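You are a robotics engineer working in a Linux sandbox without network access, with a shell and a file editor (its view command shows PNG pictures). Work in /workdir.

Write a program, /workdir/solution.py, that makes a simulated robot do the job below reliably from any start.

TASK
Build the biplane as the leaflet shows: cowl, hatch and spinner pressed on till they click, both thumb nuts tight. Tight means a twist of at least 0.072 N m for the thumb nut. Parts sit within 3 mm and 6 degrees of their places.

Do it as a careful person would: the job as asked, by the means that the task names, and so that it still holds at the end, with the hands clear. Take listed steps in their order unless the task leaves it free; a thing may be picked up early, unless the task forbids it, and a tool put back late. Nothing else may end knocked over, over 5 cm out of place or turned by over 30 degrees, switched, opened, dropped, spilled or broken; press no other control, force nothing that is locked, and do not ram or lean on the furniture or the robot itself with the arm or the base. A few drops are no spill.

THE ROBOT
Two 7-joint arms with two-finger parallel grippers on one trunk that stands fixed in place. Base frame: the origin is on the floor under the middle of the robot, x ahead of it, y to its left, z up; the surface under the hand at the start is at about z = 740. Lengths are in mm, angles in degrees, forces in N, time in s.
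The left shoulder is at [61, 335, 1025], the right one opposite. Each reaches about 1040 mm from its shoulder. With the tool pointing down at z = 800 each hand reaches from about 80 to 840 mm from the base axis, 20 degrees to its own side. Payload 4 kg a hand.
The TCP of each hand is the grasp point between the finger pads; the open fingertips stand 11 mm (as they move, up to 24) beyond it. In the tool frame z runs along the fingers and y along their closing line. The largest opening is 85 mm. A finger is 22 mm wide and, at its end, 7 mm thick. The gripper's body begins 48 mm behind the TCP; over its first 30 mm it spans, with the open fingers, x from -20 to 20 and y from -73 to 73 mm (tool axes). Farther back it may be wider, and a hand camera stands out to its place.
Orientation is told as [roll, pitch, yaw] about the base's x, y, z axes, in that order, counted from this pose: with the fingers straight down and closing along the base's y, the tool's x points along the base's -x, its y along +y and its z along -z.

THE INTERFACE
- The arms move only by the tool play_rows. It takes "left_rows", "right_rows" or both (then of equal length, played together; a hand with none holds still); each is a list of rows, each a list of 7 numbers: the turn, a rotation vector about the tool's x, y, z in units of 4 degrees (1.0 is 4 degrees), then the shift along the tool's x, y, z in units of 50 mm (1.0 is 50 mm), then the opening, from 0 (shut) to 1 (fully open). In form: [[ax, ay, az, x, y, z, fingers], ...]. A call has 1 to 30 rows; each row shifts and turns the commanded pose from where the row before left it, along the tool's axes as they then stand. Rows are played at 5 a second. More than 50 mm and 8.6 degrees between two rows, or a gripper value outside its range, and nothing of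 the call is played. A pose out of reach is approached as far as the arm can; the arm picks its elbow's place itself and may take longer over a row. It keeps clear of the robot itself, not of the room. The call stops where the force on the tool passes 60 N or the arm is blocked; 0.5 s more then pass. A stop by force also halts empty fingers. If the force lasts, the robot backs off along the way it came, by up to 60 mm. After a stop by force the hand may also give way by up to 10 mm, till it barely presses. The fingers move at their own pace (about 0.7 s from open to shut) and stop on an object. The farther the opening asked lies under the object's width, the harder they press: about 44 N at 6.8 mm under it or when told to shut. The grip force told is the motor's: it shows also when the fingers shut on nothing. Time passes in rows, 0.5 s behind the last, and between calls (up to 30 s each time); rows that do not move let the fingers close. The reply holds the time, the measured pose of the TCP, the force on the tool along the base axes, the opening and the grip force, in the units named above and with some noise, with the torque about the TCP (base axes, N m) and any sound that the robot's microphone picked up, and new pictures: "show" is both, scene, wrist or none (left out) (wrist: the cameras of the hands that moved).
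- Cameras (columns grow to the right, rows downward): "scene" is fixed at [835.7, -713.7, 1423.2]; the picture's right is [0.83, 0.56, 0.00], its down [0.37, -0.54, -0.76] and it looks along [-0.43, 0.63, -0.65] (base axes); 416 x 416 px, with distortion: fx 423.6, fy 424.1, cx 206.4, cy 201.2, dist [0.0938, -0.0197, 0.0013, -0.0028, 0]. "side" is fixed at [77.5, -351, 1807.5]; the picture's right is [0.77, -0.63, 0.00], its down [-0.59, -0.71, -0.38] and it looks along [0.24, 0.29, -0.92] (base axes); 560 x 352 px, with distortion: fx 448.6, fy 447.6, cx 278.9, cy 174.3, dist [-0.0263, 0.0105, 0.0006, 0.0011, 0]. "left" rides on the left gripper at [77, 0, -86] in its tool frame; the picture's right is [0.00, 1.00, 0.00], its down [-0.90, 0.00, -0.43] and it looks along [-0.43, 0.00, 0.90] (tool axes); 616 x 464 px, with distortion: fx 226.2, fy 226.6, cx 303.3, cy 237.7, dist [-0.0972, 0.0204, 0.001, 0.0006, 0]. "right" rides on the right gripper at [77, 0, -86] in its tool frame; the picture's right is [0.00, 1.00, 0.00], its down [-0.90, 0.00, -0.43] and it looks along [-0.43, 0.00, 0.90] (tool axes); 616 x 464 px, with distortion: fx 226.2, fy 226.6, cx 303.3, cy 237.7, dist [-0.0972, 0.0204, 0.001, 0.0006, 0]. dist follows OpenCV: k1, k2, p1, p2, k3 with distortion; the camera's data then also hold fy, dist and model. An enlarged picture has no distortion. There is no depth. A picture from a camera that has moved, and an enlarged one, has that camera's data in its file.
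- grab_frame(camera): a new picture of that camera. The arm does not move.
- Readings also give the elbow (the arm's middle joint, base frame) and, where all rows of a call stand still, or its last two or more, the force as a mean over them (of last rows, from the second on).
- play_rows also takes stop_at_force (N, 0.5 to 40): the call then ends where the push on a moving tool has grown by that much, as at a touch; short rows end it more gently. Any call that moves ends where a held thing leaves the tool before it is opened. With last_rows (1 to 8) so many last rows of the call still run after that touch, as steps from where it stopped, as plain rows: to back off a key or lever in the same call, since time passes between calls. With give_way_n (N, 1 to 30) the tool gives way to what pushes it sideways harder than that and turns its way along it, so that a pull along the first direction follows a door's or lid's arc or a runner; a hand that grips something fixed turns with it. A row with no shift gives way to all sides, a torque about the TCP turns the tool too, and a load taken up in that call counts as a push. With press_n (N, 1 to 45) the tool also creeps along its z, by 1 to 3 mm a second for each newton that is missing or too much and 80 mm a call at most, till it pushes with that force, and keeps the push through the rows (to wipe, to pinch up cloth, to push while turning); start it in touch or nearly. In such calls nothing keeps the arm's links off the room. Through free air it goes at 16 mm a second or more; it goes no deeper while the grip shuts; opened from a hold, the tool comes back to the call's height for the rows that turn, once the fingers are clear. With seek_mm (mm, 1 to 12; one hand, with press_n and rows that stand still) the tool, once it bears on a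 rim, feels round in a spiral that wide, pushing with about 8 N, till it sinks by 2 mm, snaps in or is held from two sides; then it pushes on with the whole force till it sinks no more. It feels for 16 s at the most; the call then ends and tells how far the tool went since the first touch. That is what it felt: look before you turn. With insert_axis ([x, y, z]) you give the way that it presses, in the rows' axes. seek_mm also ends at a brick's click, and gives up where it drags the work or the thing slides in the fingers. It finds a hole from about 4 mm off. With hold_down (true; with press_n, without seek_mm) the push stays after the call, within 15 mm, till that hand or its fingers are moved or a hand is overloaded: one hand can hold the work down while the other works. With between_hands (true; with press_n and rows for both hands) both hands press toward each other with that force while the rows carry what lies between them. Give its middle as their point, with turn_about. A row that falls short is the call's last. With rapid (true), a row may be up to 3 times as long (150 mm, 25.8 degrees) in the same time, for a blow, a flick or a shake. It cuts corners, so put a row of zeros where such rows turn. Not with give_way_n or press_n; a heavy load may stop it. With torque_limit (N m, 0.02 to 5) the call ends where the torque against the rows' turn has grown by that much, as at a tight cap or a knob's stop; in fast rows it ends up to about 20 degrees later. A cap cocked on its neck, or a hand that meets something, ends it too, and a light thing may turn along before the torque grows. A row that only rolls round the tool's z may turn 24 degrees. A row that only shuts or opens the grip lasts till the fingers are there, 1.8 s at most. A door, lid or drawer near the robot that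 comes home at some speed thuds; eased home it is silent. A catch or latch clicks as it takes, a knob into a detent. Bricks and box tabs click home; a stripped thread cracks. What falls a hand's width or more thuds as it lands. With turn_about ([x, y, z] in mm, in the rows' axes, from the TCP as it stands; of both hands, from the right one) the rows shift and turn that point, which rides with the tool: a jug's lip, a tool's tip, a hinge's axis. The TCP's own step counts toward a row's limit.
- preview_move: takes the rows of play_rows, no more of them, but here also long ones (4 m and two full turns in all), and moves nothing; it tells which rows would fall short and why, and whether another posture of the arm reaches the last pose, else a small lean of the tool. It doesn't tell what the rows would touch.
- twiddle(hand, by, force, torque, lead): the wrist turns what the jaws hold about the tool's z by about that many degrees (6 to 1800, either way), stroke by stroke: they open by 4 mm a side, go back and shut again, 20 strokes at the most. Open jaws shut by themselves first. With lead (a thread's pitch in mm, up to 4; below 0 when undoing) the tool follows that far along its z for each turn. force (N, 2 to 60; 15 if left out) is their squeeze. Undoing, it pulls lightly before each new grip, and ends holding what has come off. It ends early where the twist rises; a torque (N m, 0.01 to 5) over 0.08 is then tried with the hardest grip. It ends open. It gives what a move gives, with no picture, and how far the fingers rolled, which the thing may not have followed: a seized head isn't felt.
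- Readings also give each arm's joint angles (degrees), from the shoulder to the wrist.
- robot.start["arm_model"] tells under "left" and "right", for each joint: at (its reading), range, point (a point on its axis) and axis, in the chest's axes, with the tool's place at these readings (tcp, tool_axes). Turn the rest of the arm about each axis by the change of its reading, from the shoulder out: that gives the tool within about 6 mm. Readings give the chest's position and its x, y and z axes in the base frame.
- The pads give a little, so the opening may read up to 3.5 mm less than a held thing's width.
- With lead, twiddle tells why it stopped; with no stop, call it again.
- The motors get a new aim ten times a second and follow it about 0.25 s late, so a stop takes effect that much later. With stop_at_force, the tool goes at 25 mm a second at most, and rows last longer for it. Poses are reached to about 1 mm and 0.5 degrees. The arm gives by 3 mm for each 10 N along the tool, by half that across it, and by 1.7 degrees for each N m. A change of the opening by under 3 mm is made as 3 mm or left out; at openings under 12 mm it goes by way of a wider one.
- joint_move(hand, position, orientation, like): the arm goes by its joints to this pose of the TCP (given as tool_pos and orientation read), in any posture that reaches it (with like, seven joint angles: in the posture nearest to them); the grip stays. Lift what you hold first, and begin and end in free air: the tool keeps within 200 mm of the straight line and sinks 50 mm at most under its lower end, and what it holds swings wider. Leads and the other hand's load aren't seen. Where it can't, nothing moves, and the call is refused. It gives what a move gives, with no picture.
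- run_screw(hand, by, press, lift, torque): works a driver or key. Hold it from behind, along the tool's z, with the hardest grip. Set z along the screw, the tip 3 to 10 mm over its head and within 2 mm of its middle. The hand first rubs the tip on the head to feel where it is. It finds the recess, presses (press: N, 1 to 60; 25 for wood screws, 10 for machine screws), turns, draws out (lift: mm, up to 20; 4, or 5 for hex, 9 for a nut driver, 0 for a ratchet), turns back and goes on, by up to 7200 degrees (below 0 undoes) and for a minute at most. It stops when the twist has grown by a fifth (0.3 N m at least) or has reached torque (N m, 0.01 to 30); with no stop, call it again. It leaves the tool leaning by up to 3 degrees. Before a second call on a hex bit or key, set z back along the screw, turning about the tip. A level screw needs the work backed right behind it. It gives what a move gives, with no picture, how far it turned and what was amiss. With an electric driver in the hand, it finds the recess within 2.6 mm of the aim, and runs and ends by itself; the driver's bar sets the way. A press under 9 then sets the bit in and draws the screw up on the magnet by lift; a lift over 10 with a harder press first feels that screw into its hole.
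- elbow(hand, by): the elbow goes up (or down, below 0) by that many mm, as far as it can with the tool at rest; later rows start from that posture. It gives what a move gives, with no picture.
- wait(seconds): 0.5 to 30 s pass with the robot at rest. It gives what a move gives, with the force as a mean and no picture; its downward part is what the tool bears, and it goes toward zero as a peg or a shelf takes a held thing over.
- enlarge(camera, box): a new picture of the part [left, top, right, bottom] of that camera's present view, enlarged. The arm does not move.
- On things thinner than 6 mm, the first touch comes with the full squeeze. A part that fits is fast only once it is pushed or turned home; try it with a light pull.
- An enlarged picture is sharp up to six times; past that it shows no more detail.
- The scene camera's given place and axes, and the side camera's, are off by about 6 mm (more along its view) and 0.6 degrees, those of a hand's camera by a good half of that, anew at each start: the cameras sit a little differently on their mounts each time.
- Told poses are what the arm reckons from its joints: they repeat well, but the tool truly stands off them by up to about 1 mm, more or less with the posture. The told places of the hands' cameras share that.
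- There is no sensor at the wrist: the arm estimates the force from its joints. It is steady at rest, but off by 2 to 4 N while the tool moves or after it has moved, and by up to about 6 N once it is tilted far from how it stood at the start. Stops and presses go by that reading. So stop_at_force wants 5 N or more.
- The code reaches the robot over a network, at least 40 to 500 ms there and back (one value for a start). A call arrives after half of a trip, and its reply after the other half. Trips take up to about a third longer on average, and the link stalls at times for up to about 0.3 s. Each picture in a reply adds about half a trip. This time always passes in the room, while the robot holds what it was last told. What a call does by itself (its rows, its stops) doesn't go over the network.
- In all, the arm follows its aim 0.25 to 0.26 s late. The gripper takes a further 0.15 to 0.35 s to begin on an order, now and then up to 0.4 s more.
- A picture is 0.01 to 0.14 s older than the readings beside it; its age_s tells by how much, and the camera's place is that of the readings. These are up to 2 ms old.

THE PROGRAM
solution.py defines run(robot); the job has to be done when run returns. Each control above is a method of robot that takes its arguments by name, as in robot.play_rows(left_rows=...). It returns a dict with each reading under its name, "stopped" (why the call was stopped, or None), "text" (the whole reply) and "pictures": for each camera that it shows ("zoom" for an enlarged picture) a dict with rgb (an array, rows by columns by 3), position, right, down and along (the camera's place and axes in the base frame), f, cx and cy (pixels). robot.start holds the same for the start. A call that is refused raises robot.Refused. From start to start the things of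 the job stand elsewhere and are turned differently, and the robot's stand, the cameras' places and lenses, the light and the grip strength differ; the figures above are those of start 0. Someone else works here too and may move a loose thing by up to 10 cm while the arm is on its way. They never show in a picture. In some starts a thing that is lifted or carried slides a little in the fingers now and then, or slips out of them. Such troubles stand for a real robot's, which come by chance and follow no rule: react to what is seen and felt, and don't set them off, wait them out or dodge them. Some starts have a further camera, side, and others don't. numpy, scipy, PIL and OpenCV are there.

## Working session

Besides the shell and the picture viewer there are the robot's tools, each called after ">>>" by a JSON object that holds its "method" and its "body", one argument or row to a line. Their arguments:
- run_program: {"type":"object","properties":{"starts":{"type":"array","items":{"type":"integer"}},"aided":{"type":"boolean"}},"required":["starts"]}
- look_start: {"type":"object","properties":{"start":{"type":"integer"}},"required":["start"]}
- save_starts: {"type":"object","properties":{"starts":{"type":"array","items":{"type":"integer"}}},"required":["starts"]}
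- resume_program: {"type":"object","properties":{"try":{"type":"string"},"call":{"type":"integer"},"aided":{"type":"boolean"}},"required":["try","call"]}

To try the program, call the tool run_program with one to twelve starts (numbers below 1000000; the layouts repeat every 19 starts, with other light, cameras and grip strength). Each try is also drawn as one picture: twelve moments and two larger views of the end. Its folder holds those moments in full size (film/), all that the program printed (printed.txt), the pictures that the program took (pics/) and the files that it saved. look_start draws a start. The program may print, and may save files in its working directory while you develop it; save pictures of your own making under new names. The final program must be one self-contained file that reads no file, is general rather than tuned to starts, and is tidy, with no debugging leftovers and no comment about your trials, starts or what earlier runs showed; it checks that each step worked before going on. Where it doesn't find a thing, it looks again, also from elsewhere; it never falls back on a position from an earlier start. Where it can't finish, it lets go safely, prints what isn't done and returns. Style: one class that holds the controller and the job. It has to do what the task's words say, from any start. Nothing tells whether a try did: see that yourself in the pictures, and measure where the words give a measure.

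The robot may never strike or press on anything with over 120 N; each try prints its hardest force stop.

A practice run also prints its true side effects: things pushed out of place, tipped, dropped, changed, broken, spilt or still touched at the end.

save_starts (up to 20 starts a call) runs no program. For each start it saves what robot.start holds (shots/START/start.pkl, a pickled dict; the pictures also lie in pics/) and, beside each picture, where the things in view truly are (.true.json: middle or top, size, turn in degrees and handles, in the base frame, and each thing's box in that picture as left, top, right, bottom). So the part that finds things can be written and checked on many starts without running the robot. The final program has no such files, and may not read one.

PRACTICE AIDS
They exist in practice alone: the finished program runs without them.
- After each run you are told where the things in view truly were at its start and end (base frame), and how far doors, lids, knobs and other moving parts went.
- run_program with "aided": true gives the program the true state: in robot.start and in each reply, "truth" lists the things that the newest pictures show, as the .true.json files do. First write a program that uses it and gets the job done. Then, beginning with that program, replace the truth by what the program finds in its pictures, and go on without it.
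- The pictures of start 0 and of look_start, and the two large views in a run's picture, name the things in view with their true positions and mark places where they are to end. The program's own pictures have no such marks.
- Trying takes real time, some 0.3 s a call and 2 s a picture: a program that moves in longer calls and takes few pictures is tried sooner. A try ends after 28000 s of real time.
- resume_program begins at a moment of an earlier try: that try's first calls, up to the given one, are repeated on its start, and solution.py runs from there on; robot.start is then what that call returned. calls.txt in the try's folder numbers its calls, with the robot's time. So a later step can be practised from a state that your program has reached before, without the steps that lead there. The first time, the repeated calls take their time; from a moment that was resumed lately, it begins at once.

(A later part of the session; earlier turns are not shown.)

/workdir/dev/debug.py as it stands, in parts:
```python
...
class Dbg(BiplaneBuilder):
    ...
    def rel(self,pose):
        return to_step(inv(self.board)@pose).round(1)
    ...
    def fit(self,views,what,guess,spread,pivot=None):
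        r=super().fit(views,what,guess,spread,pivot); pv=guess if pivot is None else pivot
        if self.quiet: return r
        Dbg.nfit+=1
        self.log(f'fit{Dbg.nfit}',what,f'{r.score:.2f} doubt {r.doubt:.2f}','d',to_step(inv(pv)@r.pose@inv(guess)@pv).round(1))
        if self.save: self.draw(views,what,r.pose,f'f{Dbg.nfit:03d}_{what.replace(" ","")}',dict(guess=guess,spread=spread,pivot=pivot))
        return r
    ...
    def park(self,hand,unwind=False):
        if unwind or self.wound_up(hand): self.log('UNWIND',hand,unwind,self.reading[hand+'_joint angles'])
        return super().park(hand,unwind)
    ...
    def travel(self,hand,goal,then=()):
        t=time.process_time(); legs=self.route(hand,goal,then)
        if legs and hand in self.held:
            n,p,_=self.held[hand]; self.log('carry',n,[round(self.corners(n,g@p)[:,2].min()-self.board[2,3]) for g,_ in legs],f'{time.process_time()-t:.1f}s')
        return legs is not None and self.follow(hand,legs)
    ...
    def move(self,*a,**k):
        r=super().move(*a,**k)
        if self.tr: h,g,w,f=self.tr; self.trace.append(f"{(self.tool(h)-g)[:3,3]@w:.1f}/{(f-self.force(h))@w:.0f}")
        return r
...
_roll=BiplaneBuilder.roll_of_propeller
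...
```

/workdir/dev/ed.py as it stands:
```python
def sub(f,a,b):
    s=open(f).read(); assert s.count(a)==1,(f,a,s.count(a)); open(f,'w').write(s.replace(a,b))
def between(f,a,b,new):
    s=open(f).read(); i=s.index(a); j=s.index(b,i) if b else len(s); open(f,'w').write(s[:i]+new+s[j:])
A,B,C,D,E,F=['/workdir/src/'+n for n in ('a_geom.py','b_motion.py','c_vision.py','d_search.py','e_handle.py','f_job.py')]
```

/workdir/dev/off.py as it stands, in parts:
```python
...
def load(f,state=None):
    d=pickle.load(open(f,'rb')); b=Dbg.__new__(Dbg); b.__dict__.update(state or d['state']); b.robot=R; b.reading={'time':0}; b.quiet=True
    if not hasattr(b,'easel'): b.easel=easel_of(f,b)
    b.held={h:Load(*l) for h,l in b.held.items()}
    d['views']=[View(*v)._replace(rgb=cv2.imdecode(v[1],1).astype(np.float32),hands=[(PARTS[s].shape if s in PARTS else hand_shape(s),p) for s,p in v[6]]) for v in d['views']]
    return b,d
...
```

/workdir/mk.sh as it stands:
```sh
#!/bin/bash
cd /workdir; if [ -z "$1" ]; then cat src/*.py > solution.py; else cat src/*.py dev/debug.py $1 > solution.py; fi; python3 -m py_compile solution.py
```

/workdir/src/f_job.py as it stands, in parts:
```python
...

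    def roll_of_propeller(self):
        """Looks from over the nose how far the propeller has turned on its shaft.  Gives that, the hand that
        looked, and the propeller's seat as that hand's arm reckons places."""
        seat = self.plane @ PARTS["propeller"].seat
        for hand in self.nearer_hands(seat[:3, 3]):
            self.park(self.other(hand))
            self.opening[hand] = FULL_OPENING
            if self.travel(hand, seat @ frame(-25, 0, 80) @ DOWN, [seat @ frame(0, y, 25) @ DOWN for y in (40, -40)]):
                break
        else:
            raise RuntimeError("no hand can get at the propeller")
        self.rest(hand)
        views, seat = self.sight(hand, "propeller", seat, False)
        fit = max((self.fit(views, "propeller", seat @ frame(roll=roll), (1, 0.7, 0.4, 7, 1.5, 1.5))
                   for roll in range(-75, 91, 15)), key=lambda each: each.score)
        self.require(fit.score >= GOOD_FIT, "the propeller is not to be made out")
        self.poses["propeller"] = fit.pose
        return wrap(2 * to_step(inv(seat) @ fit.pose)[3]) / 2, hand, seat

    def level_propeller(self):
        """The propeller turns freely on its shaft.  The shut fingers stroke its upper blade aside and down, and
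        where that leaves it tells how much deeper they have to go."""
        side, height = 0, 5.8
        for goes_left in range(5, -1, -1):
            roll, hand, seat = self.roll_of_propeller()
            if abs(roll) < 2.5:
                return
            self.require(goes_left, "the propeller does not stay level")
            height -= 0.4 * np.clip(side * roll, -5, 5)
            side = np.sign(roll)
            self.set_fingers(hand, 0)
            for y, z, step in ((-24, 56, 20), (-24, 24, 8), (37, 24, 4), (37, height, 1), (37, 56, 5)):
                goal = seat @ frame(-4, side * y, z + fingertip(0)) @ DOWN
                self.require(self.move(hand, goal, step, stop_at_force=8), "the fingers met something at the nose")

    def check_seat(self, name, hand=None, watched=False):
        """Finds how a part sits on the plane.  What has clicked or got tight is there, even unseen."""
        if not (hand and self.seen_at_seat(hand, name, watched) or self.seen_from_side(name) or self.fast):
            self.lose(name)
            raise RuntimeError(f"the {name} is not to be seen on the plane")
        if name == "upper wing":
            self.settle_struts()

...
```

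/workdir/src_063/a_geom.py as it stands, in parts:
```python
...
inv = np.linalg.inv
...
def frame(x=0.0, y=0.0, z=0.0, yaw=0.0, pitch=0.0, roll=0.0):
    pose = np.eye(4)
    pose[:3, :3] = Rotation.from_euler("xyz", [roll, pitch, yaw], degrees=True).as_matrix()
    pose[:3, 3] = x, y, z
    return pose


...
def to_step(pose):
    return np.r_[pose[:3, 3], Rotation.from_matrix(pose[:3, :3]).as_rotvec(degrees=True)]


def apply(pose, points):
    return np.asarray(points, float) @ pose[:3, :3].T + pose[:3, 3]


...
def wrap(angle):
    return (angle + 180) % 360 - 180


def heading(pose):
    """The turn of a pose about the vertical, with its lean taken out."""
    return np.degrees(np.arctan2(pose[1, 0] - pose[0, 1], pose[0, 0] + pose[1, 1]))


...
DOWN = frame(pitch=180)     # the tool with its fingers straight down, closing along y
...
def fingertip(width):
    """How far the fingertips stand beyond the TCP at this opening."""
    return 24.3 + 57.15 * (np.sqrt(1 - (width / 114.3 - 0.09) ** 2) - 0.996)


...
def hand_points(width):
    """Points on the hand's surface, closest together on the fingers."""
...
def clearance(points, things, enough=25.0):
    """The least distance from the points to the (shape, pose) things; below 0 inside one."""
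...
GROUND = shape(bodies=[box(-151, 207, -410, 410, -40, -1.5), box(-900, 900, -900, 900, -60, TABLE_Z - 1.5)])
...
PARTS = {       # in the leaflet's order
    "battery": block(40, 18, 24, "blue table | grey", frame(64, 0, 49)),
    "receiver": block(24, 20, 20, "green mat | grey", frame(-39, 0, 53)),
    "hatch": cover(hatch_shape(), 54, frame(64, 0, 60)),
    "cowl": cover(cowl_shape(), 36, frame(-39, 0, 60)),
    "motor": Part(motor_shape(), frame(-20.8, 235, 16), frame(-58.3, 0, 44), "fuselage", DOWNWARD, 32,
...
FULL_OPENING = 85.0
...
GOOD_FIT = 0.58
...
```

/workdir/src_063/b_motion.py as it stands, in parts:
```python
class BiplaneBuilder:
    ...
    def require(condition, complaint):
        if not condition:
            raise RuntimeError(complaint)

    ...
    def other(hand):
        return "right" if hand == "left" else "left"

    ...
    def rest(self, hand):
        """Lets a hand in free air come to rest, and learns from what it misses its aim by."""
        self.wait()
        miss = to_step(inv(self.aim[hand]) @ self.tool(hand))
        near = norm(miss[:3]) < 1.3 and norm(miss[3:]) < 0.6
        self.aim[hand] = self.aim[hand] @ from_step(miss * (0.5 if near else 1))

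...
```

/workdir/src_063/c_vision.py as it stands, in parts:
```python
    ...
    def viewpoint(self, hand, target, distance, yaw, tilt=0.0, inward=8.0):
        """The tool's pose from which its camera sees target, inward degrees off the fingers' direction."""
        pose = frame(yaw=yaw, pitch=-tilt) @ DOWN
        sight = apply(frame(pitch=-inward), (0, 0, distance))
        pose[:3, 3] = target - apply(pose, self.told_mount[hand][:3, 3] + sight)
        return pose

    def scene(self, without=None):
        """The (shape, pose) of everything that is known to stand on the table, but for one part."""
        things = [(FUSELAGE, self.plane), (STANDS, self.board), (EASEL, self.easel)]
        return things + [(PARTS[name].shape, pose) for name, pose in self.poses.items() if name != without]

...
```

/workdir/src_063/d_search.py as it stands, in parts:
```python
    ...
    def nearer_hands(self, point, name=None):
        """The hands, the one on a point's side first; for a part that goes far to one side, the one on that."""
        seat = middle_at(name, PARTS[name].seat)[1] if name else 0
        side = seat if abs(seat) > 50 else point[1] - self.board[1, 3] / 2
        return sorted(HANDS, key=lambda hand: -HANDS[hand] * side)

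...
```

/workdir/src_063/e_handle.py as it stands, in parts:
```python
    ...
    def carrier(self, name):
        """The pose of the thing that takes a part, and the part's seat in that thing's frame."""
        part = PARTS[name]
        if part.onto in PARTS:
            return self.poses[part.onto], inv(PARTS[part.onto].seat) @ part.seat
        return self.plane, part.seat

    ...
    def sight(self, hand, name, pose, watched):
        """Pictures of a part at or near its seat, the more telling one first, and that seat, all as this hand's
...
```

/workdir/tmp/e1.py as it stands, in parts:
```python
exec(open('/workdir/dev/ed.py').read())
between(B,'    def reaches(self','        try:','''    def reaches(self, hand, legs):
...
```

View /workdir/tmp/m.png

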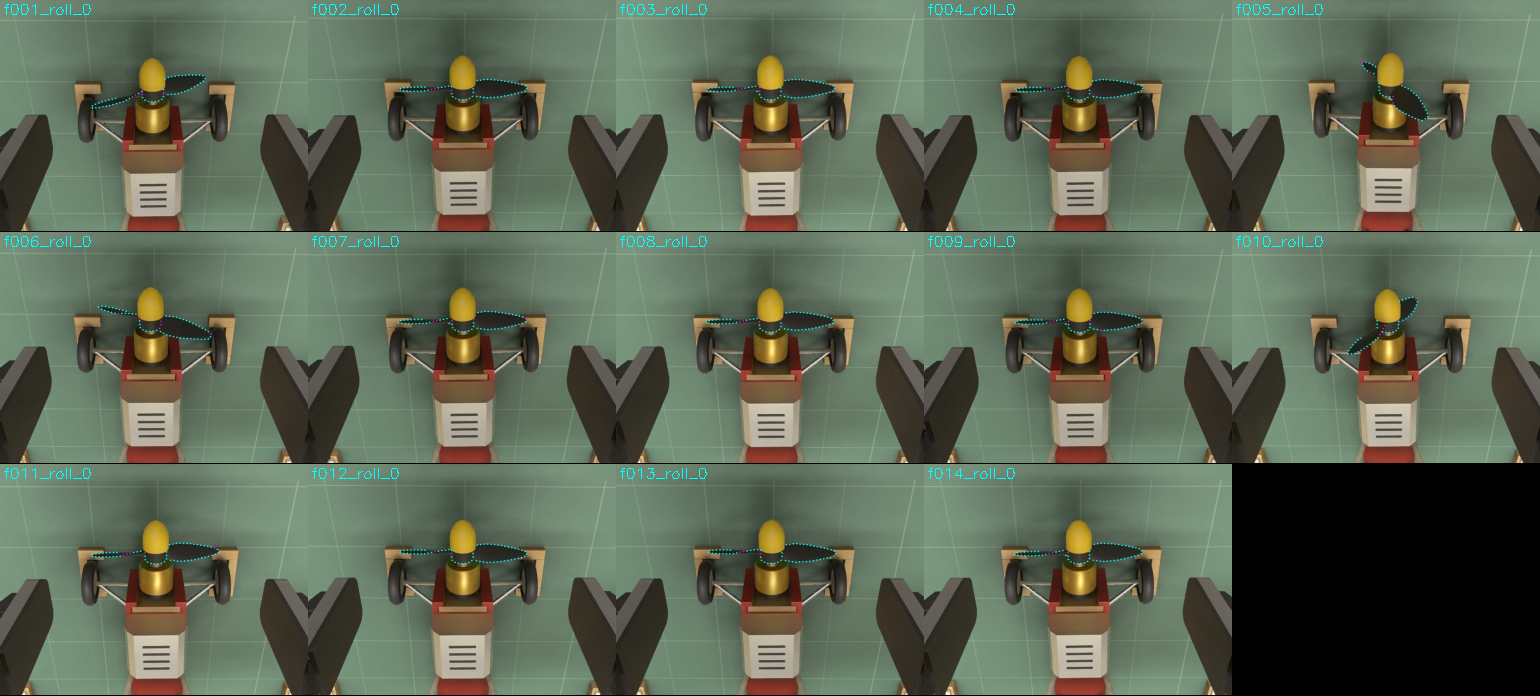

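```bash
cd /workdir && cat > dev/roll2.py <<'E'
exec(open('/workdir/dev/off.py').read())
for f in sorted(glob.glob(sys.argv[1]+'/f*_roll.pkl')):
    b,d=load(f); st,off=b.carrier('propeller'); seat=st@off; s=f[-13:-9]
    for yaw in (1.5,0.2):
        fits=sorted((b.fit(d['views'],'propeller',seat@frame(roll=r),(1,.7,.4,7,1.5,yaw)) for r in range(-75,91,15)),key=lambda e:-e.score)[:4]
        s+=f' | yaw {yaw}: '+' '.join('%.1f/%.1f(%.2f)'%(*to_step(inv(seat)@e.pose)[[3,5]],e.score) for e in fits[:3])
    print(s,' motor',b.rel(st)[3:])
E
python3 dev/roll2.py runs/064_start243
```

```text
f001 | yaw 1.5: -28.3/0.1(0.93) -27.1/0.8(0.90) -26.7/1.0(0.90) | yaw 0.2: -28.2/0.0(0.94) -28.4/-0.0(0.93) -28.4/0.0(0.92)  motor [-0.1 -1.1  0.2]
f002 | yaw 1.5: 2.1/1.6(0.94) 0.3/0.7(0.92) -0.9/0.0(0.91) | yaw 0.2: -0.6/0.2(0.93) -0.9/0.1(0.91) -1.1/-0.1(0.90)  motor [-0.1 -1.2  0.3]
f003 | yaw 1.5: -2.2/-0.8(0.93) -1.0/-0.1(0.93) 0.4/0.6(0.93) | yaw 0.2: -0.9/-0.1(0.93) -0.8/-0.0(0.93) -0.6/0.1(0.93)  motor [-0.2 -1.3  0.4]
f004 | yaw 1.5: 0.7/0.7(0.95) -2.8/-1.2(0.92) 3.2/1.9(0.91) | yaw 0.2: 0.1/0.2(0.92) -0.8/-0.1(0.92) -0.6/-0.0(0.91)  motor [-0.2 -1.3  0.5]
f005 | yaw 1.5: 63.6/-0.3(0.91) 63.4/-0.5(0.88) 63.8/-0.3(0.86) | yaw 0.2: 63.6/-0.2(0.91) 63.6/-0.3(0.90) 64.1/-0.1(0.66)  motor [-0.1 -1.3  0.1]
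f006 | yaw 1.5: 30.0/0.8(0.93) 29.4/0.5(0.92) 27.3/-0.8(0.91) | yaw 0.2: 28.8/0.1(0.93) 29.0/0.3(0.93) 28.7/0.0(0.92)  motor [-0.1 -1.4  0.1]
f007 | yaw 1.5: -1.5/-0.3(0.94) -3.3/-1.3(0.94) 0.3/0.6(0.91) | yaw 0.2: -1.4/-0.2(0.94) -1.0/-0.1(0.92) -0.9/-0.0(0.92)  motor [-0.1 -1.4  0.2]
f008 | yaw 1.5: -1.2/-0.2(0.93) -4.2/-1.9(0.92) 0.6/0.7(0.92) | yaw 0.2: -1.5/-0.2(0.94) -0.9/-0.1(0.94) -0.7/-0.0(0.93)  motor [-0.1 -1.4  0.2]
f009 | yaw 1.5: -1.3/-0.3(0.95) 0.6/0.7(0.94) -2.6/-1.0(0.93) | yaw 0.2: -1.1/-0.2(0.96) -0.8/-0.1(0.95) -0.7/-0.0(0.95)  motor [-0.1 -1.4  0.3]
f010 | yaw 1.5: -60.3/-0.3(0.89) -60.4/-0.3(0.85) -82.4/-0.3(0.62) | yaw 0.2: -60.1/0.0(0.90) -60.7/0.0(0.62) -82.5/0.1(0.61)  motor [-0.1 -1.4  0.3]
f011 | yaw 1.5: -5.1/-0.9(0.94) -3.8/-0.2(0.94) -2.0/0.7(0.92) | yaw 0.2: -3.8/-0.2(0.95) -3.3/0.0(0.94) -3.5/-0.1(0.94)  motor [-0.1 -1.4  0.4]
f012 | yaw 1.5: 3.4/0.6(0.94) -0.5/-1.4(0.94) 5.2/1.5(0.94) | yaw 0.2: 2.6/0.2(0.95) 2.0/-0.1(0.95) 2.1/-0.0(0.95)  motor [-0.1 -1.4  0.3]
f013 | yaw 1.5: 5.0/1.5(0.95) 3.2/0.6(0.93) 1.5/-0.3(0.92) | yaw 0.2: 2.4/0.1(0.95) 2.0/-0.0(0.94) 2.1/0.0(0.94)  motor [-0.1 -1.4  0.3]
f014 | yaw 1.5: -1.9/-0.4(0.97) -3.3/-1.1(0.94) 2.8/1.9(0.94) | yaw 0.2: -1.3/-0.1(0.96) -1.3/-0.0(0.96) -1.1/0.0(0.96)  motor [-0.  -1.4  0.3]
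```

```bash
cd /workdir && python3 - <<'E'
exec(open('/workdir/dev/ed.py').read())
s=open(F).read()
a=s.index('    def roll_of_propeller'); b=s.index('    def check_seat')
s=s[:a]+'''    def roll_of_propeller(self):
        """Looks from before the nose how far the propeller has turned on its shaft.  Gives that, the hand that
        looked, and the propeller's seat as that hand's arm reckons places."""
        seat = self.plane @ PARTS["propeller"].seat
        strokes = [seat @ frame(0, y, 25) @ DOWN for y in (35, -35)]
        for tilt, hand in product((20, 10, 0), self.nearer_hands(seat[:3, 3])):
            self.park(self.other(hand))
            self.opening[hand] = FULL_OPENING
            if self.travel(hand, self.viewpoint(hand, seat[:3, 3], 200, heading(seat), tilt, 36), strokes):
                break
        else:
            raise RuntimeError("no hand can get at the propeller")
        self.rest(hand)
        views, seat = self.sight(hand, "propeller", seat, False)
        fit = max((self.fit(views, "propeller", seat @ frame(roll=roll), (1, 0.7, 0.5, 7, 1.5, 0.2))
                   for roll in range(-75, 91, 15)), key=lambda each: each.score)
        self.require(fit.score >= GOOD_FIT, "the propeller is not to be made out")
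        self.poses["propeller"] = fit.pose
        return wrap(2 * to_step(inv(seat) @ fit.pose)[3]) / 2, hand, seat

    def level_propeller(self):
        """The propeller turns freely on its shaft.  The shut fingers stroke its upper blade aside and down, and
        where that leaves it tells how much deeper they have to go."""
        side, height = 0, 5.5
        for goes_left in range(5, -1, -1):
            roll, hand, seat = self.roll_of_propeller()
            if abs(roll) < (2.5 if goes_left else 4.5):
                return
            self.require(goes_left, "the propeller does not stay level")
            height -= 0.4 * np.clip(side * roll, -5, 5)
            side, self.opening[hand] = np.sign(roll), 0.0
            over, *stroke = [seat @ frame(-4, side * y, z + fingertip(0)) @ DOWN
                             for y, z in ((-24, 56), (-24, 21), (33, 21), (33, height), (33, 56))]
            self.require(self.travel(hand, over), "the arm did not get to the propeller")
            self.rest(hand)
            for goal, step in zip(stroke, (5, 4, 1, 5)):
                self.require(self.move(hand, goal, step, stop_at_force=8), "the fingers met something at the nose")

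'''+s[b:]
open(F,'w').write(s)
E
cat > dev/r5.py <<'E'
exec(open('/workdir/dev/off.py').read())
b,d=load(sorted(glob.glob('runs/060_start243/f*_upperwing.pkl'))[-1])
seat=b.plane@PARTS['propeller'].seat
print(list(b.poses))
for tilt in (20,10,0):
    t=b.viewpoint('left',seat[:3,3],200,heading(seat),tilt,36); print(tilt,b.rel(t)[:3],b.rel(t@b.told_mount['left'])[:3],clearance(apply(t,hand_points(85)),b.scene()+[(GROUND,b.board)],60))
for y,z in ((-24,56),(-24,21),(0,21),(33,21),(33,3)):
    print(y,z,clearance(apply(seat@frame(-4,y,z+fingertip(0))@DOWN,hand_points(0)),b.scene('propeller')+[(GROUND,b.board)],60))
E
python3 dev/r5.py; cat dev/all.py; awk 'length>120' src/*.py; ./mk.sh dev/all.py; python3 -c "print([(s,s%19) for s in range(274,300)])"
```

```text
['battery', 'receiver', 'hatch', 'cowl', 'motor', 'propeller', 'spinner', 'tailplane', 'fin', 'left wing', 'right wing', 'left strut', 'right strut', 'upper wing', 'left nut', 'right nut']
20 [-151.8    0.5  100.9] [-2.532e+02  1.000e-01  1.558e+02] 51.6372795479836
10 [-141.     0.6  111.2] [-2.313e+02  2.000e-01  1.829e+02] 52.651713339389204
0 [-128.5    0.6  119.5] [-204.9    0.3  205.8] 51.506684846340164
-24 56 23.42299824750495
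-24 21 13.900000000000006
0 21 9.63696568619068
33 21 13.899999999999949
33 3 10.045727371342538
def run(robot):
    print(os.getcwd())
    b=make(robot)
    try: b.build()
    finally: b.checkpoint('end')
[(274, 8), (275, 9), (276, 10), (277, 11), (278, 12), (279, 13), (280, 14), (281, 15), (282, 16), (283, 17), (284, 18), (285, 0), (286, 1), (287, 2), (288, 3), (289, 4), (290, 5), (291, 6), (292, 7), (293, 8), (294, 9), (295, 10), (296, 11), (297, 12), (298, 13), (299, 14)]
```

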